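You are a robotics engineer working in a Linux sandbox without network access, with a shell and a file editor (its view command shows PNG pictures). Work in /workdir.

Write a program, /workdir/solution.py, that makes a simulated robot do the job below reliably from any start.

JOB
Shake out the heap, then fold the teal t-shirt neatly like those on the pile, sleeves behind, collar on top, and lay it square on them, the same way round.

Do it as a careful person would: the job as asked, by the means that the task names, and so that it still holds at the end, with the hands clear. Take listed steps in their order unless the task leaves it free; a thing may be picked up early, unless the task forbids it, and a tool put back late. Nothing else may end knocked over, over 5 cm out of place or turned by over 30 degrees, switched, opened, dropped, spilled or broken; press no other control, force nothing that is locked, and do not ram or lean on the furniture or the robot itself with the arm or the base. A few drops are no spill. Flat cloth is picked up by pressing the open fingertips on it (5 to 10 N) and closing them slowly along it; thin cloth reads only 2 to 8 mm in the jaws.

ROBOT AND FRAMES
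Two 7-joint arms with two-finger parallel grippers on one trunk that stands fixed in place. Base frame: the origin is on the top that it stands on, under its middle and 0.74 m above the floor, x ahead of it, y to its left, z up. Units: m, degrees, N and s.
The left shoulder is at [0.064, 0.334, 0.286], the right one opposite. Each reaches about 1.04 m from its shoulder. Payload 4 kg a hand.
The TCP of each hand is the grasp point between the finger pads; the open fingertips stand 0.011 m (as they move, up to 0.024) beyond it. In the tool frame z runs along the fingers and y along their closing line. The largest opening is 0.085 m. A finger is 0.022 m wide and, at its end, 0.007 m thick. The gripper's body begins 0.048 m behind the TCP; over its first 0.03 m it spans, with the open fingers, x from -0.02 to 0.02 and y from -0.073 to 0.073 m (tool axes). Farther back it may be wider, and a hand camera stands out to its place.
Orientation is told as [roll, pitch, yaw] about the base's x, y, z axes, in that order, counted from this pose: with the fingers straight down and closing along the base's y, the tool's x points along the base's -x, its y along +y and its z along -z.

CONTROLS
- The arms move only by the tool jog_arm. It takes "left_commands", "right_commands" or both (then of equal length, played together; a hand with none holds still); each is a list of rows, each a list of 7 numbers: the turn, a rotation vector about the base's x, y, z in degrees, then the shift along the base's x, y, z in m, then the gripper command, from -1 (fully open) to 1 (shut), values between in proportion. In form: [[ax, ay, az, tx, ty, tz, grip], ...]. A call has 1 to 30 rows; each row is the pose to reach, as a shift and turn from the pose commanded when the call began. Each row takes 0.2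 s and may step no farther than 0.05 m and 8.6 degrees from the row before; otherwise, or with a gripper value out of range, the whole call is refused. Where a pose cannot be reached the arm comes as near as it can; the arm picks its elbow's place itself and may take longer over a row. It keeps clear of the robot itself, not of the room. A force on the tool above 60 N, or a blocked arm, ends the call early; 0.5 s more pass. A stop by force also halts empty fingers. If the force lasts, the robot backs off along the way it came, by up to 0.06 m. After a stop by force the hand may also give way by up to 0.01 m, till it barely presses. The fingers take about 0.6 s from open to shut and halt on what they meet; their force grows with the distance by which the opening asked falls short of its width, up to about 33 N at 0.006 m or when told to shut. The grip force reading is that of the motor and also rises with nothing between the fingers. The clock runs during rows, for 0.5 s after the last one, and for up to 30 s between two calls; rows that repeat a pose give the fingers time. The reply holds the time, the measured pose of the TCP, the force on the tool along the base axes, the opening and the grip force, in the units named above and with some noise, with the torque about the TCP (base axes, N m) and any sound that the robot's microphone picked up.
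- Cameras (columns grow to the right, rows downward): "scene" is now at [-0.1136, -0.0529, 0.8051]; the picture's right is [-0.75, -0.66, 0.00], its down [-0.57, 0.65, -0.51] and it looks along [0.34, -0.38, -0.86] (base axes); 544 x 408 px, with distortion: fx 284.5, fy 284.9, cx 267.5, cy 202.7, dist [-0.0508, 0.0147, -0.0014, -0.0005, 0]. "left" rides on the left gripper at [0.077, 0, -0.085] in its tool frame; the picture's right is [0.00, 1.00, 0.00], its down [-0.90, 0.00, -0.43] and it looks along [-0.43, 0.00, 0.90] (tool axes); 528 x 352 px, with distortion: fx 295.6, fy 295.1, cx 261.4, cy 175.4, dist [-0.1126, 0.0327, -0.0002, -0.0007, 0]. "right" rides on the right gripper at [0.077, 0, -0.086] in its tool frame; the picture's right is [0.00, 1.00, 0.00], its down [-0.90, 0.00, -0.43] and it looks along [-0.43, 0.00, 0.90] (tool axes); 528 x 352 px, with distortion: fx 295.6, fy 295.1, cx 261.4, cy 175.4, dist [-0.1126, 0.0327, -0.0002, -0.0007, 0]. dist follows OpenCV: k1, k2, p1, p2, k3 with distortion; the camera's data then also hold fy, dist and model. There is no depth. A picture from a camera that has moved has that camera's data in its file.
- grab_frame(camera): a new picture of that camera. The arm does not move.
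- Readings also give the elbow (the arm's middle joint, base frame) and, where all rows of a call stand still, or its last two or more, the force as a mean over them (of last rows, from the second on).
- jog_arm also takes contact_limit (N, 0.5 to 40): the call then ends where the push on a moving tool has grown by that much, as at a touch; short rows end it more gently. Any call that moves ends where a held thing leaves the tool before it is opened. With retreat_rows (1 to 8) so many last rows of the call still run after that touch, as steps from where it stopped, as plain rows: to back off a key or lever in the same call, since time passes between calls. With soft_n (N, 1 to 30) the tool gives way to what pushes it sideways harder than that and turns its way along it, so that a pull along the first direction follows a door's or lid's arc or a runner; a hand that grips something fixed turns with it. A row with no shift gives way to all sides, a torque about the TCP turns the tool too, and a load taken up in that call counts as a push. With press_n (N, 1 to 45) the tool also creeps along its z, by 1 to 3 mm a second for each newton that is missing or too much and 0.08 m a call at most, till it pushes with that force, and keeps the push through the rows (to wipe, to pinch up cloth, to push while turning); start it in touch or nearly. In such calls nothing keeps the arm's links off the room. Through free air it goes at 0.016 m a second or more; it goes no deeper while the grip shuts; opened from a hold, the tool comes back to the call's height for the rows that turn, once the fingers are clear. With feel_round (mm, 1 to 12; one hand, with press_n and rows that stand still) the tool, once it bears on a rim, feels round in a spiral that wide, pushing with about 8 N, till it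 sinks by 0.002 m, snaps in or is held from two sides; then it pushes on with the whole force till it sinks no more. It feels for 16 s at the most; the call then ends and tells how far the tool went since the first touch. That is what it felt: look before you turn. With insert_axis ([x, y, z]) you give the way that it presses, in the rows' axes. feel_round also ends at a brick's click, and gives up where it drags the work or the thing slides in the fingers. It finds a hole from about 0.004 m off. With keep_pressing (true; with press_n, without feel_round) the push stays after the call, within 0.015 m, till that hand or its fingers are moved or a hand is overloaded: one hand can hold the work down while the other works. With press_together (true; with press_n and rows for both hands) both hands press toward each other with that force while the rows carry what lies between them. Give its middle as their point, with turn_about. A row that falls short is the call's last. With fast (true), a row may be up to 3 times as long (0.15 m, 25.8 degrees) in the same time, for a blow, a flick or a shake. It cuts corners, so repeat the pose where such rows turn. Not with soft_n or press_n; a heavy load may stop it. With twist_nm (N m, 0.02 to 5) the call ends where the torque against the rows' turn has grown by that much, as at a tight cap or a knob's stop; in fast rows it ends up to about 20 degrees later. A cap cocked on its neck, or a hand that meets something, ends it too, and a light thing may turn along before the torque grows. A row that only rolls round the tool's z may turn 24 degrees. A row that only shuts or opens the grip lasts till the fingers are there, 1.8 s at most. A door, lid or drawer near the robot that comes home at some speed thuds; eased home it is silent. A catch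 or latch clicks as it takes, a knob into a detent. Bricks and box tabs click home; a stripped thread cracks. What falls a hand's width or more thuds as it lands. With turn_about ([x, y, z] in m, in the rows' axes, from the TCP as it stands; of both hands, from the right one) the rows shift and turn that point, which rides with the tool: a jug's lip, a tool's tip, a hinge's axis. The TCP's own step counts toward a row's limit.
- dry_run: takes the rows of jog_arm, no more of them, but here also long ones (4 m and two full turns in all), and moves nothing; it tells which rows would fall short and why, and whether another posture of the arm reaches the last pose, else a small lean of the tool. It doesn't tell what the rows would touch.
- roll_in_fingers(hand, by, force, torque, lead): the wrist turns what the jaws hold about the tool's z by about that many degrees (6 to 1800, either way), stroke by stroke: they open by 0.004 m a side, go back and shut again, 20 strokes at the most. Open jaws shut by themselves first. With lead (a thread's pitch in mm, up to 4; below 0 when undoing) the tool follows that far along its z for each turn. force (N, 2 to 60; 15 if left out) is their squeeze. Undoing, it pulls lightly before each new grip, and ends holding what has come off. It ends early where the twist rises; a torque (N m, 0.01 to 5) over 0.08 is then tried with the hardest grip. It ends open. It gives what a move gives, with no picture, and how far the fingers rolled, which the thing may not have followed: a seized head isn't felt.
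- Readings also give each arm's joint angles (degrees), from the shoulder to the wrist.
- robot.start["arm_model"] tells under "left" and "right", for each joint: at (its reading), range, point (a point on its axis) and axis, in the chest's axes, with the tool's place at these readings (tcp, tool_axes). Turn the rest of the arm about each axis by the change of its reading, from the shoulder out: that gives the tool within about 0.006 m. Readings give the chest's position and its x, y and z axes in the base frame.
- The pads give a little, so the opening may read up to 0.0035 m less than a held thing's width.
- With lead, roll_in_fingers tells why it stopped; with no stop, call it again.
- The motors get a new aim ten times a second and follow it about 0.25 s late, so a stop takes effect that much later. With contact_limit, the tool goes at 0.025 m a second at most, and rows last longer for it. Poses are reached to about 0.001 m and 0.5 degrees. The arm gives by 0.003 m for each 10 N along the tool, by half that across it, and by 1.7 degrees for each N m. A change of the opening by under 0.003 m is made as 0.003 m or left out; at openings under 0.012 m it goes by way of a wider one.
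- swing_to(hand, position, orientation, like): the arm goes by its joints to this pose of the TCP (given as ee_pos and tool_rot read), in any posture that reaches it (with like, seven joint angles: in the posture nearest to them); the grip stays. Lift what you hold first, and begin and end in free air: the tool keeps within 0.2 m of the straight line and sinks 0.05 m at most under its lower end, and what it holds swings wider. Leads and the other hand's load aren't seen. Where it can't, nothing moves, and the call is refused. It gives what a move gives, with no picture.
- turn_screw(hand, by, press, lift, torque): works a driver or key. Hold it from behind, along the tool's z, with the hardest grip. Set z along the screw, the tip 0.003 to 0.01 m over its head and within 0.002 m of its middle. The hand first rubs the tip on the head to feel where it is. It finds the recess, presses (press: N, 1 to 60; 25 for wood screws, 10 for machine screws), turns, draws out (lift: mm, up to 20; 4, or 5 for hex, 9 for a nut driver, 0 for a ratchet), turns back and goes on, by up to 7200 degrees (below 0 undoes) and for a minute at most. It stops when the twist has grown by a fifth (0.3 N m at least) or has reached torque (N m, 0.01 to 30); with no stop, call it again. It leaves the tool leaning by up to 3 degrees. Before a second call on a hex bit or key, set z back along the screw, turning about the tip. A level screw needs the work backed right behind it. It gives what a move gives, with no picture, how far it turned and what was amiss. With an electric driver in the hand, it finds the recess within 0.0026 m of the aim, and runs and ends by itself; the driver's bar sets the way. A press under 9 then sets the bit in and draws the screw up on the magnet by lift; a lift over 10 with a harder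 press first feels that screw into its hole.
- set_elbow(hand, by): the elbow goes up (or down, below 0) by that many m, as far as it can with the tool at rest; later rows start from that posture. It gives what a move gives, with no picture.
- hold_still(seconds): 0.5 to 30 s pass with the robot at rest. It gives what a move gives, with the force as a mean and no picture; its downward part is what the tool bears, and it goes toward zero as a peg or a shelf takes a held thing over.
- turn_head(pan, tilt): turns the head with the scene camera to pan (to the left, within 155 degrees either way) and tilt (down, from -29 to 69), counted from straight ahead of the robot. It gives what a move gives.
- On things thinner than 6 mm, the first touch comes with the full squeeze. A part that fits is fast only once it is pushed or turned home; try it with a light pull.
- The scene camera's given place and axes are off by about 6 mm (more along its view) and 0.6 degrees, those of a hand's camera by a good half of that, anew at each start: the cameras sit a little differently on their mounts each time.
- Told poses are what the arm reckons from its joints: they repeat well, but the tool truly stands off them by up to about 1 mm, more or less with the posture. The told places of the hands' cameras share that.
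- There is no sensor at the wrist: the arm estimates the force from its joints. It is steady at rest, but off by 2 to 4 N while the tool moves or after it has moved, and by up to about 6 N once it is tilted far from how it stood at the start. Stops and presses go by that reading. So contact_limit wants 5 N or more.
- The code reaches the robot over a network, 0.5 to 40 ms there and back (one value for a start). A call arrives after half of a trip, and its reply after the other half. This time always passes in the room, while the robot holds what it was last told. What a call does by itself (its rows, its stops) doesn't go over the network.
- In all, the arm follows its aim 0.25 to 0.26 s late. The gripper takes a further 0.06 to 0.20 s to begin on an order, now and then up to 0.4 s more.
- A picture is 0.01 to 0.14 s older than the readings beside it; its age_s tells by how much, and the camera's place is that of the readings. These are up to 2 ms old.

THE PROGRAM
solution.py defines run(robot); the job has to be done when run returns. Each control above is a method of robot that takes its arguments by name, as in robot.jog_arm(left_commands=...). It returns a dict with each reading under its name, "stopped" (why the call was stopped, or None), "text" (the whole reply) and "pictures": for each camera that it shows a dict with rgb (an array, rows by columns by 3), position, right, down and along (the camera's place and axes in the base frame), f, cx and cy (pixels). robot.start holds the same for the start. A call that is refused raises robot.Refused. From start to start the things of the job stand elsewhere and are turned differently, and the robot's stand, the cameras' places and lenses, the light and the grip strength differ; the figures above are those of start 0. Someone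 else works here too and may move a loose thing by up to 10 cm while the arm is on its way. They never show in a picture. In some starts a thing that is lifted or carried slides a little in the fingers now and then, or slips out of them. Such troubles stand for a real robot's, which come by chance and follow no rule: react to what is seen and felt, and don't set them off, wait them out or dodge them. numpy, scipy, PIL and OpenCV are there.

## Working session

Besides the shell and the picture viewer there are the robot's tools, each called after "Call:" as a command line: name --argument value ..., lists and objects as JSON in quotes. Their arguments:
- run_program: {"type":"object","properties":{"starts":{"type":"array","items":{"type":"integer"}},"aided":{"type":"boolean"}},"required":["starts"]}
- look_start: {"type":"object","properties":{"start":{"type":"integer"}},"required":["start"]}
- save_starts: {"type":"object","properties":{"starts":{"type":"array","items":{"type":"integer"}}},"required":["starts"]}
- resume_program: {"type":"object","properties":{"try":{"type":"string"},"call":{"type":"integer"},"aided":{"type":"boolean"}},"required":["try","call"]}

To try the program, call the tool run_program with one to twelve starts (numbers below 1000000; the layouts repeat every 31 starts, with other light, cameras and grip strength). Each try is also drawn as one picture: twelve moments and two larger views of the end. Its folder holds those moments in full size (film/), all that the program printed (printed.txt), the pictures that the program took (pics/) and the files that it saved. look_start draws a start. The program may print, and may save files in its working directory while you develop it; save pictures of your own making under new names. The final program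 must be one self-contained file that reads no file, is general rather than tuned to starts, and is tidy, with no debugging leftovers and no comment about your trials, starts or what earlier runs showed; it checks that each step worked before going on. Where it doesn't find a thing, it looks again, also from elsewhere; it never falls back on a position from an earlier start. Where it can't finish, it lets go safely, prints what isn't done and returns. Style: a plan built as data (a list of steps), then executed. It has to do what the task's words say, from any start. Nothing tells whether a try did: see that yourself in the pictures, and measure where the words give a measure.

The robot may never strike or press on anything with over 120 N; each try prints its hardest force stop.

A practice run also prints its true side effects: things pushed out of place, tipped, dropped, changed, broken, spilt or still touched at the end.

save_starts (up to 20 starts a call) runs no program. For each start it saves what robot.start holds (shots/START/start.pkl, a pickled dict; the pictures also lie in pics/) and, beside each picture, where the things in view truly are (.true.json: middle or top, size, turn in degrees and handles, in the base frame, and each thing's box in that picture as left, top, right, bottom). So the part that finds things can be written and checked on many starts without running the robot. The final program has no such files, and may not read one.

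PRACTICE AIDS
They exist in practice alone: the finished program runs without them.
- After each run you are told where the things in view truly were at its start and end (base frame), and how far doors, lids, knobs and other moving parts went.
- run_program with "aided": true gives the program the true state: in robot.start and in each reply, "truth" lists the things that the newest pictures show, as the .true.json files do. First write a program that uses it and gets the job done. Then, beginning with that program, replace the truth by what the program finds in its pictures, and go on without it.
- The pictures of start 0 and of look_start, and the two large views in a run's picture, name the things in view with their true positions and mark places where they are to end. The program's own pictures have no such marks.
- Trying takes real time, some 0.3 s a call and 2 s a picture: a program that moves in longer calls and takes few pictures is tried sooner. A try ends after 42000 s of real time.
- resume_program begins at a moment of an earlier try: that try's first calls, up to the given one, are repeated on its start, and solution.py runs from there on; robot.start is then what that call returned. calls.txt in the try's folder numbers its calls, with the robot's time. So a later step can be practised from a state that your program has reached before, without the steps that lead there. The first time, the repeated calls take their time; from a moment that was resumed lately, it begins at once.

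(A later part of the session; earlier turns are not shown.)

```bash
cd /workdir/src; cat d_vision.py
```

```text
# ---------------------------------------------------------------- seeing

CLOTH_HEIGHT = 0.008        # of a lying edge, as seen from above
NECKLINE = np.array([(0, 0.009), (0.025, 0.007), (0.047, 0), (0.058, 0.009), (0.085, 0.021)])   # out, down
SHIRT_SHAPE = np.array([(-0.21, 0.055), (-0.19, 0.095), (-0.15, 0.17), (-0.1, 0.215), (-0.04, 0.2),
                        (-0.02, 0.16), (0.22, 0.16)])       # from its middle to the hem, and out


def behind_fingers(x, y):
    """Which rays of a hand camera may end on its open fingers."""
    return ((y > 0.10 + 0.6 * np.maximum(np.abs(x) - 0.49, 0))
            & (np.abs(x) > 0.28 + 0.45 * np.maximum(y - 0.28, 0)))


class Picture:
    """A camera's picture, and which of its pixels aren't covered by the robot."""

    def __init__(self, data, balls, radii, on_hand, error=(0.0, 0.0)):
        self.data, self.axes = data, np.array([data['right'], data['down'], data['along']]).T
        self.position = data['position'] - self.axes[:, :2] @ error
        self.rgb = np.ascontiguousarray(data['rgb']).astype(np.float32)
        height, width = self.rgb.shape[:2]
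        self.clear = np.zeros((height, width), np.float32)
        self.clear[2:-2, 2:-2] = 1
        depths = (balls - self.position) @ self.axes[:, 2]
        for pixel, depth, radius in zip(self.pixels(balls), depths, radii):
            if depth > 0.15 and pixel[0] > -9999:
                size = data['f'] * radius / depth
                cv2.circle(self.clear, (int(pixel[0]), int(pixel[1])), int(1.15 * size), 0, -1)
        if on_hand:
            rows, columns = np.indices((height, width))
            self.clear[behind_fingers((columns - data['cx']) / data['f'],
                                      (rows - data['cy']) / data['f'])] = 0

    def pixels(self, points):
        data, local = self.data, (points - self.position) @ self.axes
        x, y = np.moveaxis(local[..., :2] / np.maximum(local[..., 2:], 1e-3), -1, 0)
        k1, k2, p1, p2, k3 = data.get('dist', np.zeros(5))
        r = x * x + y * y
        grown = 1 + r * (k1 + r * (k2 + r * k3))
        u = data['f'] * (x * grown + 2 * p1 * x * y + p2 * (r + 2 * x * x)) + data['cx']
        v = data.get('fy', data['f']) * (y * grown + p1 * (r + 2 * y * y) + 2 * p2 * x * y) + data['cy']
        return np.where((r < 2.2)[..., None], np.stack([u, v], -1), -9999).astype(np.float32)


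class TopView:
    """A picture redrawn from above on a level plane, in a frame's rows (s) and columns (t)."""

    def __init__(self, picture, frame, height=CLOTH_HEIGHT, half=0.42, cell=0.002):
        self.picture, self.frame, self.height, self.cell = picture, frame, height, cell
        self.ticks = np.arange(-half, half, cell)
        self.xy = frame.at(self.ticks[:, None], self.ticks[None, :])
        pixels = picture.pixels(lifted(self.xy, height))
        self.rgb = cv2.remap(picture.rgb, pixels, None, cv2.INTER_LINEAR)
        self.clear = cv2.remap(picture.clear, pixels, None, cv2.INTER_NEAREST) > 0
        self.inside = cv2.remap(np.ones_like(picture.clear), pixels, None, cv2.INTER_LINEAR) > 0.99
        red, green, blue = np.moveaxis(np.log(cv2.GaussianBlur(self.rgb, (0, 0), 0.8) + 6), -1, 0)
        self.green_over_red, self.green_over_blue = green - red, green - blue

    def morph(self, mask, operation, radius):
        size = 2 * max(1, round(radius / self.cell)) + 1
        disc = cv2.getStructuringElement(cv2.MORPH_ELLIPSE, (size, size))
        return cv2.morphologyEx(mask.astype(np.uint8), operation, disc) > 0

    @cached_property
    def teal(self):
        """Cells of the shirts' colour, cut halfway between that and what lies around it."""
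        cool = (self.green_over_red > 0.3) & (np.abs(self.green_over_blue) < 0.4) & self.inside
        core = self.morph(cool, cv2.MORPH_ERODE, 0.012)
        if not core.any():
            return core
        depth, hue = np.median(self.green_over_red[core]), np.median(self.green_over_blue[core])
        near = np.abs(self.green_over_blue - hue) < 0.3
        teal = (self.green_over_red > max(0.4 * depth, 0.2)) & near & self.inside
        return self.morph(teal, cv2.MORPH_OPEN, 0.004)

    @cached_property
    def cloth(self):
        """Teal cells, the print's blue, purple, red and green ones, and all that they enclose."""
        over_red, over_blue = self.green_over_red, self.green_over_blue
        vivid = ((over_blue < -0.3) | (over_red < -0.45) & (over_blue < 0.2)
                 | (over_red > 0.6) & (over_blue > 0.25))
        vivid = self.morph(vivid & self.clear, cv2.MORPH_OPEN, 0.004)
        vivid &= self.morph(self.teal, cv2.MORPH_DILATE, 0.025)
        closed, bridged = (self.morph(self.teal | vivid, cv2.MORPH_CLOSE, gap) for gap in (0.004, 0.01))
        return ndimage.binary_fill_holes(closed | bridged & self.morph(vivid, cv2.MORPH_DILATE, 0.016))

    @cached_property
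    def printed(self):
        return self.morph(self.cloth & ~self.teal & self.clear, cv2.MORPH_OPEN, 0.008)

    @cached_property
    def lower_print(self):
        """The print's blue, purple and red dots, which nothing on the table looks like."""
        return self.morph(self.printed & (self.green_over_blue < 0.2), cv2.MORPH_OPEN, 0.006)

    def pieces(self, mask, least=0.002):
        """The connected parts of a mask that have some area, largest first."""
        labels, _ = ndimage.label(mask)
        areas = np.bincount(labels.ravel())[1:] * self.cell ** 2
        return [labels == i + 1 for i in np.argsort(-areas) if areas[i] > least]

    def garments(self):
        """The cloth, parted into the things that it makes up even if they touch; largest first."""
        cores, count = ndimage.label(self.morph(self.cloth, cv2.MORPH_ERODE, 0.04))
        joined_up, _ = ndimage.label(self.cloth)
        nearest = cores[tuple(ndimage.distance_transform_edt(
            cores == 0, return_distances=False, return_indices=True))]
        parts = [(nearest == i) & np.isin(joined_up, joined_up[cores == i])
                 for i in range(1, count + 1)]
        return sorted(parts, key=lambda part: -part.sum())

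    def area(self, mask):
        return mask.sum() * self.cell ** 2

    def places_at(self, height):
        """Where the rays through the cells meet another level."""
        eye = self.picture.position
        return eye[:2] + (self.xy - eye[:2]) * (eye[2] - height) / (eye[2] - self.height)

    def covered_by(self, box, margin):
        """The cells that a box stands on or hides."""
        return np.any([box.outside(self.places_at(z)) < margin
                       for z in (self.height, box.top / 2, box.top)], 0)

    def detail(self):
        """The fine changes of brightness and colour."""
        layers = np.dstack([np.log(self.rgb.mean(-1) + 6), self.green_over_red, self.green_over_blue])
        fine, coarse = (cv2.GaussianBlur(layers, (0, 0), blur / self.cell) for blur in (0.003, 0.008))
        return np.clip(fine - coarse, -0.15, 0.15) * self.morph(self.clear, cv2.MORPH_ERODE, 0.015)[..., None]

    def shift_from(self, other, most=0.035):
        """By how much things lie elsewhere than in another view, and how alike the two are then."""
        cells = round(most / self.cell)
        fits = cv2.matchTemplate(self.detail(), other.detail()[cells:-cells, cells:-cells], cv2.TM_CCORR_NORMED)
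        shift = self.cell * (np.array(np.unravel_index(fits.argmax(), fits.shape)) - cells)
        return self.frame.at(*shift) - self.frame.origin, fits.max()

    def locate(self, earlier, about):
        """Where an earlier view's frame would have to lie for its print to fall on this one's."""
        cells = earlier.morph(earlier.printed, cv2.MORPH_DILATE, 0.008)[::2, ::2]
        s, t = earlier.frame.of(earlier.xy[::2, ::2][cells])
        now = np.dstack([self.green_over_red, self.green_over_blue])
        then = np.dstack([earlier.green_over_red, earlier.green_over_blue])[::2, ::2][cells]
        now, then = now - np.median(now[self.teal], 0), then - np.median(
            np.dstack([earlier.green_over_red, earlier.green_over_blue])[earlier.teal], 0)
        best, ticks = about, np.arange(-6, 7)
        for shift, turn in ((0.012, 6.0), (0.002, 1.0)):
            origins = best.at(shift * ticks[:, None], shift * ticks[None, :]).reshape(-1, 1, 2)
            angles = best.angle + turn * ticks
            misfit = np.array([
                np.minimum(norm(self.sample(now, Frame(origins, angle).at(s, t)) - then), 0.8).mean(-1)
                for angle in angles])
            i, j = np.unravel_index(misfit.argmin(), misfit.shape)
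            best = Frame(origins[j, 0], angles[i])
        return best, misfit.min()

    def outline(self, mask):
        """The edge of a mask's largest part, anticlockwise, about a cell from point to point."""
        contours, _ = cv2.findContours(mask.astype(np.uint8), cv2.RETR_EXTERNAL, cv2.CHAIN_APPROX_NONE)
        columns, rows = max(contours, key=cv2.contourArea)[:, 0].T
        points = ndimage.gaussian_filter1d(self.xy[rows, columns], 1.2, axis=0, mode='wrap')
        x, y = points.T
        return points if (x * np.roll(y, -1) - y * np.roll(x, -1)).sum() > 0 else points[::-1]

    def sample(self, mask, xy):
        index = np.round((np.stack(self.frame.of(xy)) - self.ticks[0]) / self.cell).astype(int)
        return mask[tuple(np.clip(index, 0, len(self.ticks) - 1))]


@dataclass
class Corner:
    point: np.ndarray
    inward: np.ndarray


def corners(outline, reach=11):
    """The outward corners of an outline."""
    before, after = (unit(np.roll(outline, shift, 0) - outline) for shift in (reach, -reach))
    angle = (bearing(before) - bearing(after)) % 360
    sharp = (angle == ndimage.minimum_filter1d(angle, 2 * reach, mode='wrap')) & (angle < 150)
    return [Corner(outline[i], unit(before[i] + after[i])) for i in np.flatnonzero(sharp)]


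def fit_box(outline, angle, swing=10):
    """The rectangle round an outline, turned from the given angle till the sides run along it."""
    def crookedness(way):
        s, t = Frame(np.zeros(2), way).of(outline)
        total = 0.0
        for along, across in ((s, t), (t, s)):
            middle = np.abs(across - (across.max() + across.min()) / 2) < 0.38 * np.ptp(across)
            high = along > (along.max() + along.min()) / 2
            total += sum(((side - side.mean()) ** 2).sum()
                         for side in (along[middle & ~high], along[middle & high]) if len(side))
        return total
    frame = Frame(np.zeros(2), min(angle + np.arange(-swing, swing + 0.1, 0.5), key=crookedness))
    low, high = np.percentile(frame.of(outline), (0.5, 99.5), axis=1)
    return Box(frame.at(*(low + high) / 2), frame.angle, *(high - low))


def find_neck(outline, flat):
    """The middle of a flat shirt's collar: where its upper edge best follows a neckline."""
    s, t = flat.of(outline)
    ticks, across, middles = (np.arange(-most, most + 1e-3, 0.002) for most in (0.16, 0.08, 0.07))
    edge = np.where(np.abs(t - ticks[:, None]) < 0.002, s, s.min() + 0.1).min(-1)
    necklines = [np.interp(np.abs(across) / wider, *NECKLINE.T) + slant * across
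                 for wider in (0.85, 1.0, 1.15) for slant in np.linspace(-0.16, 0.16, 17)]
    misfit = np.interp(middles[:, None] + across, ticks, edge) - np.array(necklines)[:, None]
    misfit = np.minimum(np.abs(misfit - np.median(misfit, -1, keepdims=True)), 0.008)
    return flat.at(s.min(), middles[misfit.mean(-1).min(0).argmin()])


def hem_way(view, shirt, assumed=0.0, trust=0.0):
    """The way from collar to hem at which a shirt's shape covers most of some cells."""
    points = view.xy[::4, ::4][shirt[::4, ::4]]
    shifts = np.array(list(itertools.product(np.arange(-3, 4) * 0.015, repeat=2)))

    def covered(turn):
        s, t = Frame(points.mean(0) + shifts[:, None], assumed + turn).of(points)
        return (np.abs(t) < np.interp(s, *SHIRT_SHAPE.T, 0, 0)).mean(-1).max() + trust * (abs(turn) < 20)
    return assumed + max(np.arange(-180, 180, 15), key=covered)


def table_edges(picture, angle):
    """The rectangle at this angle whose edges best part the wooden top from the floor."""
    view = TopView(picture, Frame(np.zeros(2), angle), 0.0, half=1.1, cell=0.005)
    red_less, blue_less = view.green_over_red, view.green_over_blue
    yellow = blue_less + 1.5 * red_less
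    teal = view.morph((red_less > 0.45) & view.inside, cv2.MORPH_OPEN, 0.01)
    ring = (view.morph(teal, cv2.MORPH_DILATE, 0.05) & ~view.morph(teal, cv2.MORPH_DILATE, 0.015)
            & view.inside)
    wood = np.percentile(blue_less[ring], 80)
    wooden = (blue_less > wood - 0.22) & (red_less < 0.12) & view.inside
    beyond = view.inside & (red_less < 0.15)
    steps = {}
    for axis, sign in itertools.product((0, 1), (-1, 1)):
        def moved(image, cells):
            return np.roll(image, sign * cells, axis)
        step = (moved(yellow, 2) + moved(yellow, 3) - moved(yellow, -2) - moved(yellow, -3)) / 2
        step = np.clip(step, -0.12, 0.12) * (
            moved(wooden, 2) & moved(wooden, 3) & moved(beyond, -2) & moved(beyond, -3)
            & (moved(blue_less, -2) > wood / 3))
        steps[axis, sign] = step.T if axis else step
    cells, middle = np.argwhere(teal), len(view.ticks) // 2
    cells = cells[np.abs(cells - np.median(cells, 0)).max(1) < 72]
    inner_low = np.minimum(np.percentile(cells, 3, axis=0), middle - 12).astype(int)
    inner_high = np.maximum(np.percentile(cells, 97, axis=0) - 4, middle + 12).astype(int)
    low, high, support = np.maximum(inner_low - 32, 0), inner_high + 16, np.zeros((2, 2))
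    for axis in (0, 1) * 3:
        down, up = (steps[axis, sign][:, low[1 - axis]:high[1 - axis]].sum(1) for sign in (-1, 1))
        low[axis] = 5 + np.argmax(down[5:inner_low[axis]])
        high[axis] = inner_high[axis] + np.argmax(up[inner_high[axis]:-5])
        support[:, axis] = down[low[axis]], up[high[axis]]
    ends = view.ticks[np.array([low, high])]
    unseen = support.argmin()           # the far end is out of sight, and other things may stand there
    ends.flat[unseen] = -0.15 if unseen < 2 else 0.15
    return (support.sum() - support.min(),
            Box(view.frame.at(*ends.mean(0)), angle, *(ends[1] - ends[0])))


def find_table(picture):
    def best(angles):
        return max((table_edges(picture, angle) for angle in angles), key=lambda pair: pair[0])[1]
    return best(best(np.arange(-44, 46, 2.0)).angle + np.arange(-1.5, 1.6, 0.5))


def farthest(values, places, place):
    """The most of an outline's positive values at a place across it; NaN where it has a gap."""
    near = (np.abs(places - place) < 0.004) & (values > 0.03)
    return values[near].max() if near.any() else np.nan
```

```bash
cd /workdir/src; cat e_routes.py
```

```text
# ---------------------------------------------------------------- routes
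# A flat shirt's frame has its origin at the neck, with s running to the hem.
# That of a folded one has it in the middle, with s running to the collar.

SHIRT_LENGTH = 0.43
HEM_HOLD, SLEEVE_HOLD, COLLAR_HOLD = 0.305, 0.43, 0.128     # between the hands, with the cloth taut
SHAKEN_DROP = 0.39, 0.31                    # how far it hangs from the sleeves, at most and at least
EASIEST = np.array([0.42, 0.0])             # the middle of what both hands reach
PINCH_GAP = 0.045
TIP_HEIGHT, LAID_HEIGHT = 0.03, 0.037       # of the TCP, as it is about to pinch and to let go
SLEEVE_AT = 0.11                            # s at which a sleeve is taken
SHOULDERS_OUT = 0.057, 0.067                # t at which a shoulder is taken, least and most
LONGER = 0.014                              # the folded shirt, collar and all, than the pile looks
FOLD_TAKES = 0.025                          # of the length of its upper half
CARRY_OUT = 0.06                            # t at which the folded shirt is taken
CARRY_LEAN, CARRY_SPLAY = 15, 20            # the wrists lean back and apart as they lay it down


def ground(pile, xy, margin=0.0):
    return pile.top if np.min(pile.outside(xy)) < margin else 0.0


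def fingertips(xy, yaw, gap):
    return Frame(xy, yaw).at(0.0, np.array([-1, 1]) * (gap / 2 + 0.004))


def beside(pile, xy, inward, gap):
    """A pinch, moved along its closing line till both fingertips come down beside the pile."""
    for shift in sorted(np.arange(-0.021, 0.045, 0.003), key=abs):
        if (pile.outside(fingertips(xy + shift * inward, bearing(inward) + 90, gap)) > 0.015).all():
            return xy + shift * inward
    return xy


def pinch_keys(pile, xy, yaw, gap=PINCH_GAP, slack=0.0, thickness=0.0, slide=(0.0, 0.0)):
    low = ground(pile, fingertips(xy, yaw, gap), 0.012) + thickness + TIP_HEIGHT
    return [Key(point, yaw, gap, freedom='pinch', slack=slack, slide=np.array(slide))
            for point in (lifted(xy + slide, max(HOVER, low + 0.12)), lifted(xy, low))]


def release_keys(last, gap, away=(0.0, 0.0)):
    """Open the fingers, sweep the cloth's edge flat with them and rise."""
    opened = replace(last, gap=gap)
    return [opened] + [replace(opened, point=last.point + lifted(away, z))
                       for z in (0.0, HOVER - TIP_HEIGHT)]


def hold_keys(holds, step=0.045):
    """Keys for both hands from rows of middle x, y, z, the way faced and the hands' distance."""
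    keys = {hand: [] for hand in HANDS}
    for *middle, facing, distance in holds:
        for hand, side in zip(HANDS, (0.5, -0.5)):
            point = middle + lifted(side * distance * heading(facing + 90), 0.0)
            keys[hand].append(Key(point, facing + 90, step=step))
    return keys


def blend(start, goal):
    """Holds that lead from one to another in short strides, turning the short way."""
    change = np.array(goal, float) - start
    change[3] = wrap(change[3])
    count = int(max(norm(change[:3]) / 0.16, abs(change[3]) / 40)) + 1
    return [start + change * (i + 1) / count for i in range(count)]


def within_reach(hold, least=0.335, most=0.9):
    """A hold, moved till it is neither close to a shoulder nor far from one."""
    hold = np.array(hold)
    for hand, (key,) in hold_keys([hold]).items():
        out = key.point[:2] - SHOULDER[hand][:2]
        hold[:2] += max(least - norm(out), 0) * unit(out)
    for shoulder in SHOULDER.values():
        out = hold[:2] - shoulder[:2]
        hold[:2] -= max(norm(out) - most, 0) * unit(out)
    return hold


def joined(*parts):
    return {hand: [key for part in parts for key in part[hand]] for hand in parts[0]}


def arch_keys(first, goal, rise, lean, sweep=0.03):
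    """Carry an edge over in an arch from a key, and let it go with the wrist leaning ahead."""
    start, keys = first.point + lifted(first.slide, 0.0), []
    way = goal + TIP_HEIGHT * UP - start
    ahead = unit(way[:2])
    for share, up in ((0.08, 0.45), (0.3, 0.88), (0.55, 1.0), (0.82, 0.62), (1, 0)):
        point = start + way * [share, share, np.sqrt(share)] + up * rise * UP
        keys.append(Key(point, first.yaw, lean=share * lean * ahead, step=0.03, sense=1 - 2 * share))
    return keys + release_keys(keys[-1], 0.022, sweep * ahead)


@dataclass
class Lay:
    """Laying a hanging shirt down along a frame, from where its low end first touches."""
    frame: Frame
    forward: bool       # whether the hands move the way that they face
    drop: float         # how far the shirt hangs down
    run: float          # how far the hands travel
    width: float        # between the hands
    narrowed: float     # the most of that at the end
    low: float          # the height at which they let go
    cost: float = 0.0

    def facing(self):
        return self.frame.angle + (0 if self.forward else 180)

    def lift_keys(self, grips, pile, slack):
        """Pinch two points (the left hand's first) and raise the shirt by them till it hangs."""
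        line = grips[0] - grips[1]
        raised = np.array([*np.mean(grips, 0), 0.15, bearing(line) - 90, norm(line)])
        hang = [*self.frame.at(0.13), self.drop + 0.045, self.facing(), norm(line)]
        pinches = {hand: pinch_keys(pile, xy, bearing(line), slack=slack) for hand, xy in zip(HANDS, grips)}
        rising = {hand: [replace(key, slack=0.7 * slack)] for hand, (key,) in hold_keys([raised]).items()}
        return joined(pinches, rising, hold_keys(blend(raised, hang)))

    def lay_keys(self, pile, near=0.0):
        facing = near + wrap(self.facing() - near)
        holds = [[*self.frame.at(0.0), self.drop + 0.04, facing, self.width]]
        for share in (0, 0.25, 0.5, 0.77, 1):
            height = (self.drop + 0.01) * (1 - share) + self.low * share ** 3
            width = self.width - max(self.width - self.narrowed, 0) * share ** 3
            holds.append([*self.frame.at(min(share * max(self.run, self.drop - 0.02), self.run)),
                          height, facing, width])
        keys = hold_keys(holds, 0.04)
        ahead = heading(self.frame.angle)
        for track in keys.values():
            for key in track:
                key.point[2] = max(key.point[2], ground(pile, key.point[:2], 0.025) + LAID_HEIGHT)
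            track[-2].lean, track[-1].lean = 15 * ahead, 30 * ahead
            track += release_keys(track[-1], 0.03, 0.025 * ahead)
        return keys

    def route(self, grips, pile, slack):
        """The whole way from the pinch to letting go, and how many of its keys are the lift."""
        lift = self.lift_keys(grips, pile, slack)
        keys = joined(lift, self.lay_keys(pile, lift['left'][-1].yaw - 90))
        return solve(keys, pile), len(lift['left'])

    def held_at(self, width):
        """The lay at the hands' true distance: by sleeves that are still tucked in, the shirt hangs longer."""
        drop = np.interp(width, (0.32, 0.39), SHAKEN_DROP) if self.width == SLEEVE_HOLD else self.drop
        return replace(self, width=width, drop=drop)

    def from_collar(self, shift):
        """The lay that puts the shirt so much farther on, held by its collar instead of its hem."""
        frame = Frame(self.frame.at(self.run + shift), self.frame.angle + 180)
        return Lay(frame, not self.forward, self.drop - 0.01, self.run - 0.03, COLLAR_HOLD, np.inf,
                   self.low, self.cost + 150 * shift)


def raised_by(pile, flat):
    """How high the hem half of a flat shirt lies."""
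    return ground(pile, flat.at(0.28))


def side_tracks(flat, side, edges, pile):
    """Fold a side onto the back by one or two points of its edge: rows of s, t and the crease's t."""
    tracks, gap, inward = [], 0.042, heading(flat.angle - 90 * side)
    step = raised_by(pile, flat)
    pull = (0.005 + step / 3) * (len(edges) - 1)
    for (s, out, crease), apart in zip(edges, (-pull, pull)):
        start = beside(pile, flat.at(s, side * (out - 0.005)), inward, gap)
        flap = max(side * flat.of(start)[1] - crease - gap / 2, 0)
        way = max(2 * flap + gap / 2, out - crease)
        goal = start + way * inward + apart * heading(flat.angle)
        level = np.interp(pile.outside(goal), (0.01, 0.08), (step, 0))
        keys = pinch_keys(pile, start, flat.angle, gap, slide=gap / 2 * inward)
        tracks.append(keys + arch_keys(keys[-1], lifted(goal, level + 0.015), min(0.05, 0.7 * way), 35))
    return tracks


def half_tracks(flat, shoulders, pile):
    """Fold the collar half onto the hem half by the shoulders, given as (s, t).

    If the hem half lies on the pile, it is first drawn back till the fold meets the pile's edge.
    """
    tracks, step = [], raised_by(pile, flat)
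    for s, t in shoulders:
        grip = s + 0.014
        keys = pinch_keys(pile, flat.at(grip, t), flat.angle + 90)
        goal, rise = flat.at(2 * (pile.length + LONGER + FOLD_TAKES) - grip, t), 0.09
        if step:
            free = pile.length - grip - 0.003
            yaw = keys[0].yaw + wrap(pile.angle - flat.angle)
            back, up = (free + 0.042) * heading(55)
            keys += [Key(lifted(flat.at(grip + 0.02, t), step + 0.12), yaw, step=0.03),
                     Key(lifted(pile.at(-pile.length / 2 - back, t), step + TIP_HEIGHT + up), yaw, step=0.02)]
            goal, rise = pile.at(free + 0.004 - pile.length / 2, t), 0.03
        tracks.append(keys + arch_keys(keys[-1], lifted(goal, step + 0.022), rise, 0, sweep=0.035))
    return tracks


def like(pile, frame):
    """The box of a shirt that is folded like those on the pile."""
    return Box(frame.origin, frame.angle, pile.length + LONGER, pile.width)


def folded_place(pile, flat):
    return like(pile, Frame(flat.at(FOLDED_AT), flat.angle))


def carry_tracks(folded, goal, pile, deeper=0.0):
    """Lift the folded shirt by its fold and draw it over a box, collar end first."""
    out, inset, length = min(CARRY_OUT, folded.width / 2 - 0.018), 0.02 + deeper, folded.length
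    grip, top, apart = inset - length / 2, length + pile.top + 0.055, 2 * out + 0.006
    first, last = length / 2 + 0.008, inset + 0.009 - length / 2
    holds = [np.array([*folded.at(grip + share * length), z, folded.angle, apart])
             for share, z in ((0.05, ground(pile, folded.origin) + 0.45 * length), (0.3, top))]
    across = blend(holds[-1], [*goal.at(first), top - 0.012, goal.angle, apart])
    holds += [within_reach(hold) for hold in across[:-1]] + across[-1:]
    for s, z in ((first - 0.018, length - 0.01), (0.002, 0.64 * length), (last + 0.03, 0.08), (last, 0.042)):
        holds.append([*goal.at(s), goal.top + z, holds[-1][3], apart])
    tracks, back = [], -heading(goal.angle)
    for track, side in zip(hold_keys(holds, 0.03).values(), (1, -1)):
        keys = pinch_keys(pile, folded.at(grip, side * out), folded.angle + 90, 0.055, thickness=0.012)
        for key, splay in zip(track[-5:], (1, 1, 1, 0.5, 0)):
            key.lean = CARRY_LEAN * back + splay * CARRY_SPLAY * side * heading(goal.angle + 90)
            key.stiff = 0.022
        tracks.append(keys + track + release_keys(track[-1], 0.03, 0.035 * back))
    return tracks


def push_track(pile, goal):
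    """Slide the pile along its length to a goal, with the open fingertips behind its lowest shirt."""
    way = np.sign(pile.of(goal.origin)[0])
    start, end = (box.at(-way * (box.length / 2 + room)) for box, room in ((pile, 0.035), (goal, 0.004)))
    behind = -way * heading(pile.angle)
    points = ([lifted(start + 0.02 * behind, HOVER)] + list(lifted(np.linspace(start, end, 4), 0.021))
              + [lifted(end + 0.02 * behind, 0.021), lifted(end + 0.05 * behind, HOVER)])
    return [Key(point, pile.angle, FULL_GAP, 25 * behind, 'pinch', step=0.025) for point in points]


# ---------------------------------------------------------------- where to do it

def mirrored(points):
    return np.array([(s, side * t) for s, t in points for side in (1, -1)])


NECK_AT = 0.035                             # from where the hands start to lay the shirt
FLAT_EDGE = np.array([(0, 0.055), (0.04, 0.13), (0.11, 0.215), (0.17, 0.2), (0.22, 0.16),
                      (0.29, 0.16), (0.36, 0.16), (0.42, 0.16)]) + [NECK_AT, 0]
FLAT_GRIPS = mirrored([(0.03, 0.07), (0.11, 0.215), (0.4, 0.15), (0.48, 0.07)]) + [NECK_AT, 0]
FOLDED_AT = 0.38                            # s of the middle of the folded shirt
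FOLDED_EDGE = mirrored([(-0.115, 0.095), (0, 0.095), (0.115, 0.095), (0.115, 0)]) + [NECK_AT + FOLDED_AT, 0]
SHAKEN_RUN, SHAKEN_END = 0.29, 0.34         # the hands' way, and their distance at its end
DRAPED_RUN, DRAPED_END = 0.41, 0.28         # the same, laying it flat over the pile
HEM_BEYOND = 0.04, 0.025                    # how far past the pile's end they go then
SHAKEN_EDGE = np.array([(0.0, 0.15), (0.04, 0.16), (0.12, 0.16), (0.2, 0.16), (SHAKEN_RUN, 0.17)])
SHAKEN_HEM = mirrored([(0.042, 0.152)])


class Places:
    """Frames all over the table, in rows that follow the pile, with what speaks against each."""

    def __init__(self, table, pile, edge, grips, forward, turn):
        ticks = np.arange(-45, 46) * 0.02
        origins = pile.at(ticks[:, None], ticks[None, :]).reshape(-1, 2)
        origins = origins[(table.outside(origins) < 0.02) & (origins[:, 0] > 0) & (norm(origins) < 0.8)]
        angles = wrap(pile.angle + np.arange(0, 360, 10))
        self.origins = np.repeat(origins, len(angles), 0)
        self.angles = np.tile(angles, len(origins))
        middle = Frame(self.origins, self.angles).at(edge[:, 0].mean())
        askew = np.abs(wrap(self.angles + (0 if forward else 180) - 0.5 * bearing(middle)))
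        keep = (askew < turn) & (table.outside(middle) < -0.1) & (middle[:, 0] > 0.1)
        self.origins, self.angles = self.origins[keep], self.angles[keep]
        self.cloth, held = self.points(mirrored(np.vstack([edge, edge[1::2] / [1, 3]]))), self.points(grips)
        reach = np.stack([norm(held - SHOULDER[hand][:2]) for hand in HANDS])
        s, t = Frame(self.origins[:, None], self.angles[:, None]).of(POSTS[:, :2])
        beside = np.max([np.abs(t) - np.interp(s, *edge.T), edge[0, 0] - s, s - edge[-1, 0]], 0)
        self.cost = ((askew[keep] / 70) ** 2 + (norm(middle[keep] - EASIEST) / 0.3) ** 2
                     + ramp(table.outside(self.cloth), -0.04, 0.04).sum(-1)
                     + 2 * ramp(beside - POSTS[:, 2], 0.05, -0.01).sum(-1)
                     + (ramp(reach, 0.3, 0.13) + ramp(reach, 0.55, 0.75)).min(0).sum(-1)
                     + 0.3 * ramp(reach, 0.6, 0.95).max(0).sum(-1)
                     + ramp(norm(held[..., None, :] - POSTS[:, :2]) - POSTS[:, 2], 0.13, 0.05).sum((-1, -2)))

    def points(self, local):
        return Frame(self.origins[:, None], self.angles[:, None]).at(*local.T)

    def best(self, count, apart):
        """Some of the cheapest frames that aren't much alike, with their costs."""
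        cost, found = self.cost.copy(), []
        while len(found) < count and np.isfinite(cost).any():
            i = cost.argmin()
            found.append((Frame(self.origins[i], self.angles[i]), cost[i]))
            cost[(norm(self.origins - self.origins[i]) < apart)
                 & (np.abs(wrap(self.angles - self.angles[i])) < 15)] = np.inf
        return found


def cheapest(candidates, cost_of):
    """The candidate with the least sum of its given and its worked out cost."""
    best, least = None, np.inf
    for candidate, cost in candidates:
        if cost + 2.5 < least:
            cost += cost_of(candidate, least - cost)
            if cost < least:
                best, least = candidate, cost
    return best, least


def plan_pile_place(pile):
    """Where both hands reach the pile: as it stands, or else drawn nearer along its length."""
    def effort(place, _):
        landing = [track[-8:] for track in carry_tracks(like(pile, place), place, place)]
        pushes = [] if place is pile else [push_track(pile, place), push_track(place, pile)]
        return 2 * solve_either(landing, place).cost + sum(solve_either([push]).cost for push in pushes)
    nearer = [(replace(pile, origin=pile.at(-way)), 2 + 25 * way) for way in np.arange(0.1, 0.36, 0.05)]
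    return cheapest([(pile, 0.0)] + nearer, effort)[0]


def frames_over_pile(table, pile):
    """Frames that put the hem half square on the pile and its corners just beyond, with their costs."""
    frames = []
    for beyond, aside, turn in itertools.product(HEM_BEYOND, (0.0, 0.008, -0.008), (0, -3, 3, -6, 6)):
        middle = Frame(pile.at(0.0, aside), pile.angle + turn)
        frame = Frame(middle.at(pile.length / 2 + beyond - DRAPED_RUN), middle.angle)
        tips = frame.at(*mirrored([(NECK_AT + SLEEVE_AT, 0.2), (DRAPED_RUN - 0.01, 0.14)]).T)
        frames.append((frame, 8 + 2 * HEM_BEYOND.index(beyond) + (aside / 0.008) ** 2 + (turn / 4) ** 2
                       + (np.maximum(table.outside(tips) / 0.015 + 0.7, 0) ** 2).sum()))
    return sorted(frames, key=lambda pair: pair[1])[:10]


def plan_flat_lay(table, pile, place, forward):
    """Where to fold: clear of the pile if there is room, else with the hem half square on it."""
    def lay_at(frame):
        if raised_by(pile, frame):
            return Lay(frame, forward, SHIRT_LENGTH, DRAPED_RUN, HEM_HOLD, DRAPED_END, LAID_HEIGHT)
        return Lay(frame, forward, SHIRT_LENGTH, SHIRT_LENGTH, HEM_HOLD, np.inf, LAID_HEIGHT)

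    def effort(frame, enough):
        lay, flat = lay_at(frame), Frame(frame.at(NECK_AT), frame.angle)
        cost = solve(lay.lay_keys(pile), pile).cost
        edges = [(SLEEVE_AT, 0.21, 0.08), (lay.run - 0.025, 0.155, 0.09)]
        later = [(half_tracks(flat, mirrored([(0.005, SHOULDERS_OUT[0])]), pile), pile)]
        later += [(side_tracks(flat, side, edges, pile), pile) for side in (1, -1)]
        if not raised_by(pile, flat):
            later.append((carry_tracks(folded_place(pile, flat), place, place), place))
        for tracks, obstacle in later:
            if cost < enough:
                cost += 0.5 * min(solve_either(tracks, obstacle).cost, 10 * TOO_HARD)
        return cost

    places = Places(table, pile, FLAT_EDGE, FLAT_GRIPS, forward, 85)
    places.cost += (ramp(pile.outside(places.cloth).min(-1), 0.05, 0.02)
                    + ramp(place.outside(places.points(FOLDED_EDGE)).min(-1), 0.07, 0.04)
                    + ramp(table.outside(places.points(FOLDED_EDGE)).max(-1), -0.03, 0.01)
                    + ramp(np.abs(wrap(places.angles - pile.angle)), 110, 135))
    frame, cost = cheapest(places.best(8, 0.03), effort)
    if forward and cost > 2 * TOO_HARD:
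        frame, cost = min((frame, cost), cheapest(frames_over_pile(table, pile), effort), key=lambda pair: pair[1])
    return frame and replace(lay_at(frame), cost=cost)


def plan_flat_lays(table, pile, place):
    """The best flat lay going forward and going back, unless one is far worse than the other."""
    lays = [lay for forward in (True, False) if (lay := plan_flat_lay(table, pile, place, forward))]
    return {lay.forward: lay for lay in lays if all(lay.cost < other.cost + 4 * TOO_HARD for other in lays)}


def spreads(hem, face_up, flat_lays, pile, deeper=0.0):
    """The best way to take a hem by its corners and lay the shirt face down: cost, lay, route, count.

    The corners are the left and the right one as seen from outside the shirt.
    """
    across = unit(hem[0] - hem[1])
    options, homes = [], np.array([SHOULDER[hand][:2] for hand in HANDS])
    for order in sorted(([0, 1], [1, 0]), key=lambda order: (norm(hem[order] - homes) ** 2).sum()):
        lay = flat_lays.get(face_up == (order[0] == 0))
        if lay and all(lay.cost < option[0] for option in options):
            grips = hem + (0.005 + deeper) * heading(bearing(across) - 90) + np.outer([-0.022, 0.022], across)
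            route, count = lay.route(grips[order], pile, 20)
            options.append((route.cost + lay.cost, lay, route, count))
    return min(options, key=lambda option: option[0], default=(np.inf, None, None, 0))


def plan_shaken_lay(table, pile, flat_lays, front_near=True):
    """Where to lay the shaken shirt so that its hem can be taken, whichever side is up.

    If room is short, it only has to do for the given way round that the shirt hangs.
    """
    candidates = []
    for forward in (True, False):
        places = Places(table, pile, SHAKEN_EDGE, SHAKEN_HEM, forward, 110)
        hem = places.points(mirrored([(0.04, 0.16), (0.04, 0.08), (0.04, 0.0)])[:-1])
        ends = places.points(mirrored([(SHAKEN_RUN, SHAKEN_END / 2)])[::1 if forward else -1])
        reach = norm(ends - np.array([SHOULDER[hand][:2] for hand in HANDS]))
        places.cost += (ramp(pile.outside(hem), 0.09, 0.045).sum(-1)
                        + ramp(table.outside(hem), -0.06, 0.0).sum(-1)
                        + 0.4 * (pile.outside(places.cloth) < 0.04).sum(-1)
                        + 2 * (ramp(reach, 0.3, 0.13) + ramp(reach, 0.6, 0.8)).sum(-1))
        candidates += [(Lay(frame, forward, SHAKEN_DROP[1], SHAKEN_RUN, SLEEVE_HOLD, SHAKEN_END, 0.06), cost)
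                       for frame, cost in places.best(14, 0.1)]
    best = min(flat_lays.values(), key=lambda lay: lay.cost)
    least, cramped = best.cost, raised_by(pile, best.frame)

    def effort(lay, enough):
        cost = solve(lay.lay_keys(pile), pile).cost
        faces = [lay.forward == front_near] if cramped else [False, True]
        for face_up in faces:
            if cost < enough:
                cost += (spreads(lay.frame.at(*SHAKEN_HEM.T), face_up, flat_lays, pile)[0] - least) / len(faces)
        return cost

    lay, cost = cheapest(sorted(candidates, key=lambda pair: pair[1]), effort)
    return lay and replace(lay, cost=cost)
```

```bash
cd /workdir/src; sed -n 1,280p f_steps.py
```

```text
# ---------------------------------------------------------------- the steps

STRETCH_FORCE = 5.0
SHAKE = [(0.1, -0.03), (-0.01, 0.005)] * 2 + [(0.0, 0.0)] * 3       # out and up, row by row
MOVED = 0.03
OPEN_AREA = 0.11            # a shirt that covers this much lies open enough to tell its ends
PRINT_AREA = 0.002          # of the print on a folded shirt, at the least
DOT_AREA = 0.0003           # this much of its lower dots shows that the front is up
PRINT_REACH = 0.24          # from the hem to just beyond the lowest dot
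BODY = np.arange(0.23, 0.39, 0.02)          # s between the sleeves and the hem
HEM_CREASE = 0.005, 0.016   # inside the pile's edge, for a hem that lies on the table and on the pile
DRIFT = 0.007               # a shirt that is carried round comes down so far to the right


def bounds(points, margin):
    """Points round a cloud of points, a margin out from it."""
    ways = heading(np.arange(0, 360, 15))
    return points[(points @ ways.T).argmax(0)] + margin * ways


def collar_points(frame, s):
    """Where to take a shirt by its collar, which lies at s and points along the frame."""
    return [Corner(frame.at(s, side * COLLAR_HOLD / 2), -heading(frame.angle)) for side in (1, -1)]


def towards_print(box, print_frame):
    """A folded shirt's box, moved and turned partway to where its print shows its middle to be."""
    aside = np.clip(0.7 * box.of(print_frame.at(-box.length / 4))[1], -0.02, 0.02)
    turn = np.clip(wrap(print_frame.angle - box.angle) / 2, -6, 6)
    return replace(box, origin=box.at(0.0, aside), angle=box.angle + turn)


class Job:
    """What is known of the scene, and the steps that the plan is made of."""

    def __init__(self, robot):
        self.rig = Rig(robot)
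        self.table = self.pile = self.pile_view = None
        self.home = None            # where the pile stood before it was drawn nearer
        self.place = None           # where it has to stand for both hands to reach it
        self.around = None          # points round the shirt, as last seen or laid
        self.shaken_lay = None      # where to lay it once it is shaken out
        self.flat_lays = {}         # where to lay it for folding, going forward or not
        self.view = None            # the newest view from above
        self.laid = None            # the frame along which it was last laid, from the hem
        self.flat = None            # the shirt's own frame, once it lies flat
        self.outline = None         # its edge, but for what the pile confuses
        self.folded = None          # its box, once it is folded
        self.taut = None            # how much of a hem's width it was last held by
        self.collar = None          # two points to take it by, should it have to be unfolded
        self.stackings = 0          # how often it was laid on the pile since it was folded
        self.on_pile = False        # whether its hem half lies on the pile
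        self.deeper = 0.0           # how much farther in to pinch, after a miss

    # ---- looking

    def look(self, points, angle=0.0, height=CLOTH_HEIGHT, shun=None):
        hand = self.rig.stand_over(points, shun)
        middle = (points.min(0) + points.max(0)) / 2
        self.view = TopView(self.rig.picture(hand), Frame(middle, angle), height)
        return self.view, hand

    def survey(self):
        """Find the table and all teal cloth with the head's camera; gives points round the cloth."""
        rig = self.rig
        pan, tilt = rig.state['head pan, tilt']
        for turn in (None, 0, 50, -50, 100, -100):
            if turn is not None:
                rig.travel({hand: rig.rests(hand)[-1] for hand in HANDS})
                rig.call('turn_head', pan=float(np.clip(pan + turn, -150, 150)), tilt=tilt)
            picture = rig.picture('scene')
            view = TopView(picture, Frame(np.zeros(2), 0.0), 0.02, half=1.0, cell=0.005)
            cloth = np.any([np.zeros_like(view.clear)] + view.pieces(view.teal), 0)
            if view.area(cloth) > 0.025 and norm(np.ptp(view.xy[cloth], axis=0)) > 0.3:
                self.table = self.table or find_table(picture)
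                return bounds(view.xy[cloth], 0.04)
        raise Trouble("I can't see the heap and the pile")

    def folded_in(self, view, near, least_print=DOT_AREA):
        """The cells of the folded, printed shirt that lies nearest to a place."""
        found = [whole for whole in view.garments()
                 if view.area(whole & view.printed) > least_print and view.area(whole) < 0.075]
        if not found:
            raise Trouble("I can't make out a folded shirt")
        return min(found, key=lambda whole: norm(view.xy[whole].mean(0) - near))

    def look_for_folded(self, points, near, angle=0.0, height=0.03, least_print=DOT_AREA):
        """A view of a folded shirt and its cells; if one hand doesn't make it out, the other looks."""
        view, hand = self.look(points, angle, height)
        with suppress(Trouble):
            return view, self.folded_in(view, near, least_print)
        view, _ = self.look(bounds(points, 0.06), angle, height, shun=hand)
        return view, self.folded_in(view, near, least_print)

    def pile_stands(self, view):
        """Whether there is still cloth all over the pile's place."""
        return view.area(view.covered_by(self.pile, -0.02) & view.clear & ~view.cloth) < 0.0045

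    def measure_pile(self, near):
        """Find the pile's edges from above and, the first time, its height by touch."""
        view, whole = self.look_for_folded(ring(near, 0.19), near, least_print=PRINT_AREA)
        near = view.xy[whole].mean(0)
        top = self.pile.top if self.pile else self.rig.feel_height(near)
        if top < 0.01:
            raise Trouble("the pile isn't where I saw it", 'find')
        view = TopView(view.picture, view.frame, 0.7 * top)
        whole = self.folded_in(view, near)
        to_collar = view.xy[whole].mean(0) - view.xy[whole & view.printed].mean(0)
        self.pile = replace(fit_box(view.outline(whole), bearing(to_collar), 20), top=top)
        self.pile_view = TopView(view.picture, self.pile, top, half=0.13)

    def loose_in(self, view):
        """The pieces of cloth that lie off the pile, with the pile's cells if they touch that."""
        pile = view.covered_by(self.pile, 0.012)
        return [part for part in view.pieces(view.cloth) if view.area(part & ~pile) > 0.004]

    def shirt_in(self, view):
        parts = self.loose_in(view)
        if not parts:
            raise Trouble("I can't see the shirt", 'find')
        return parts[0]

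    def look_at_shirt(self, angle=0.0, height=CLOTH_HEIGHT):
        """A view of the whole shirt, taken anew from elsewhere if some of its edge is hidden."""
        shun, looks = None, []
        for allowed in (0.04, 0.08, 1):
            view, hand = self.look(self.around, angle, height, shun)
            shirt = self.shirt_in(view)
            loose = shirt & ~view.covered_by(self.pile, 0.012)
            self.around = bounds(view.xy[shirt if self.on_pile else loose], 0.03)
            rim = view.morph(loose, cv2.MORPH_DILATE, 0.006) & ~view.morph(shirt, cv2.MORPH_DILATE, 0.002)
            looks.append(((~view.clear[rim]).mean(), view, shirt))
            if looks[-1][0] < allowed:
                break
            shun = hand if shun is None else None
        _, view, shirt = min(looks, key=lambda look: look[0])
        outline = view.outline(shirt)
        self.view, self.outline = view, outline[~view.sample(view.covered_by(self.pile, 0.01), outline)]
        return view, shirt

    def front_is_up(self, view, shirt, hem):
        """Whether the print's lower dots show where they can't be the pile's; s runs from the hem."""
        s, t = hem.of(view.xy)
        own = ~view.covered_by(self.pile, 0.03) | (s < PRINT_REACH) & (np.abs(t) < 0.1)
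        return view.area(view.lower_print & shirt & own) > DOT_AREA

    def out(self, side, station):
        """How far the flat shirt's edge lies from its axis."""
        s, t = self.flat.of(self.outline)
        return farthest(side * t, s, station)

    def middles(self, stations):
        """Points midway between the shirt's sides."""
        t = np.array([(self.out(1, s) - self.out(-1, s)) / 2 for s in stations])
        if np.isfinite(t).sum() < 2:
            raise Trouble("I can't make out the shirt's sides", 'unfold')
        return self.flat.at(stations, t)[np.isfinite(t)]

    def align(self, points):
        """Run the shirt's axis through some points, and start it at the collar."""
        s, t = self.flat.of(points)
        slope = np.mean((s - s.mean()) * t) / (s.var() + 0.0005)
        axis = Frame(self.flat.at(s.mean(), t.mean()), self.flat.angle + np.degrees(np.arctan(slope)))
        self.flat = Frame(axis.at(axis.of(self.outline)[0].min()), axis.angle)

    def align_strip(self):
        if self.on_pile:
            self.align(np.vstack([self.middles(np.arange(0.04, 0.11, 0.015))] + [self.laid.origin] * 2))
        else:
            self.align(self.middles(np.arange(0.05, 0.39, 0.02)))

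    def sleeve_tips(self):
        """The outermost points near the collar of the shirt as it was laid."""
        s, t = self.laid.of(self.outline)
        return [Corner(self.outline[np.argmax(side * t + 0.35 * s - (s < s.max() - 0.2))],
                       heading(self.laid.angle - 110 * side)) for side in (1, -1)]

    def hem_corners(self):
        """The left and the right corner of the hem, as seen from outside the shirt."""
        s, t = self.laid.of(self.outline)
        for weight in (1.3, 0.6, 0.2):      # of being low against being far out
            hem = np.array([self.outline[np.argmax(side * t - weight * s - (s > s.min() + 0.12))]
                            for side in (1, -1)])
            if 0.17 < norm(hem[0] - hem[1]) < 0.5:
                return hem
        raise Trouble("the hem doesn't lie out straight", 'shake')

    def hem_at(self, side, least):
        """How far along the shirt one of its hem's corners lies."""
        s, t = self.flat.of(self.outline)
        return s[np.argmax(np.where(side * t > least, s + side * t, -1))]

    def shift_under(self, hand, xy):
        """By about how much the cloth round a point lies otherwise than in the last view."""
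        then = self.view
        now = TopView(self.rig.picture(hand), Frame(xy, 0.0), then.height, half=0.1)
        seen = now.clear & then.sample(then.clear & ~then.covered_by(self.pile, 0.02), now.xy)
        differ = (now.teal != then.sample(then.teal, now.xy)) & seen & ~now.covered_by(self.pile, 0.02)
        return 2 * now.cell * ndimage.distance_transform_edt(differ)[norm(now.xy - xy) < 0.04].max()

    def off_edge(self, xy):
        """A pinch, moved over the cloth if its fingers would straddle the pile's edge."""
        view = self.view
        free = (view.morph(view.cloth, cv2.MORPH_ERODE, 0.01) & (self.pile.outside(view.xy) > 0.045)
                & (norm(view.xy - xy) < 0.06))
        if -0.01 < self.pile.outside(xy) < 0.045 and free.any():
            return min(view.xy[free], key=lambda spot: norm(spot - xy))
        return xy

    def farthest_corners(self, view, shirt):
        """The two corners of a heap that lie farthest apart."""
        off_pile = ~view.covered_by(self.pile, 0.02)
        free = [corner for corner in corners(view.outline(shirt)) if view.sample(off_pile, corner.point)]
        if len(free) < 2:
            free = corners(view.outline(shirt & off_pile))
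        if len(free) < 2:
            raise Trouble("I can't see two corners to take the shirt by", 'find')
        return max(itertools.combinations(free, 2), key=lambda pair: norm(pair[0].point - pair[1].point))

    # ---- handling

    def hold(self):
        """The middle between the hands, the way that they face and their distance."""
        left, right = (self.rig.pose(hand)[:3] for hand in HANDS)
        return np.array([*(left + right) / 2, bearing(left - right) - 90, norm(left - right)])

    def route_on(self, keys):
        """A route that goes on from where the hands are, with the cameras on the same sides."""
        for hand, track in keys.items():
            pose = self.rig.pose(hand)
            turn = 180 * round((pose[3] - track[0].yaw) / 180)
            here = Key(pose[:3], pose[3], lean=pose[4:], freedom='fixed')
            keys[hand] = [here] + [replace(key, yaw=key.yaw + turn) for key in track]
        return solve(keys, self.pile, turns=(0,))

    def stretch(self, lay):
        """Draw the hands apart till the cloth is taut; gives the hold."""
        for attempt in range(4):
            hold = self.hold()
            wider = hold_keys([[*hold[:4], lay.width + 0.1]])
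            self.rig.play(self.rig.rows(self.route_on(wider), 1), contact_limit=STRETCH_FORCE)
            self.check_hold(HANDS, 'drawn taut')
            if self.hold()[4] > 0.93 * lay.width or attempt and self.hold()[4] < hold[4] + 0.012:
                break
        return self.hold()

    def check_hold(self, hands, when):
        if not all(self.rig.holds(hand) for hand in hands):
            raise Trouble(f'the shirt slipped out as it was {when}', 'shake')

    def shake(self, hold, slack):
        rows, frame = {}, Frame(np.zeros(2), hold[3])
        way = np.sign(frame.of(EASIEST - hold[:2])[0]) or 1.0
        for hand, inward in zip(HANDS, (-slack / 2, slack / 2)):
            moves = [lifted(frame.at(way * out, inward), up) for out, up in SHAKE]
            rows[hand] = np.r_[self.rig.pose(hand), 0] + np.pad(moves, ((0, 0), (0, 4)))
        self.rig.arrive(rows, fast=True)
        self.check_hold(HANDS, 'shaken')

    def grasp(self, route, firm=True):
        """Go over a route's pinches, see that the cloth is still there and take it."""
        self.rig.approach(route)
        for hand, keys in route.keys.items():
            if self.shift_under(hand, keys[1].point[:2]) > MOVED:
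                raise Trouble('the shirt has been moved', 'find')
        self.rig.pinch(route, firm)

    def shake_and_lay(self, lay, route, lift_count):
        """Pick the shirt up by two points, draw it taut, shake it and lay it down."""
        rig = self.rig
        self.grasp(route)
        self.laid, self.collar, self.on_pile = None, None, False
        self.around = bounds(lay.frame.at(*mirrored(FLAT_EDGE * [lay.run / SHIRT_LENGTH, 1]).T), 0.04)
        rig.follow(route, 2, lift_count)
        rig.raise_elbows()
        hold = self.stretch(lay) if lay.width > COLLAR_HOLD else self.hold()
        for _ in range(1 if hold[4] > 0.25 else 2):
            self.shake(hold, 0.012)
        rig.follow(self.route_on(lay.held_at(hold[4] - 0.008).lay_keys(self.pile, hold[3])), 1)
```

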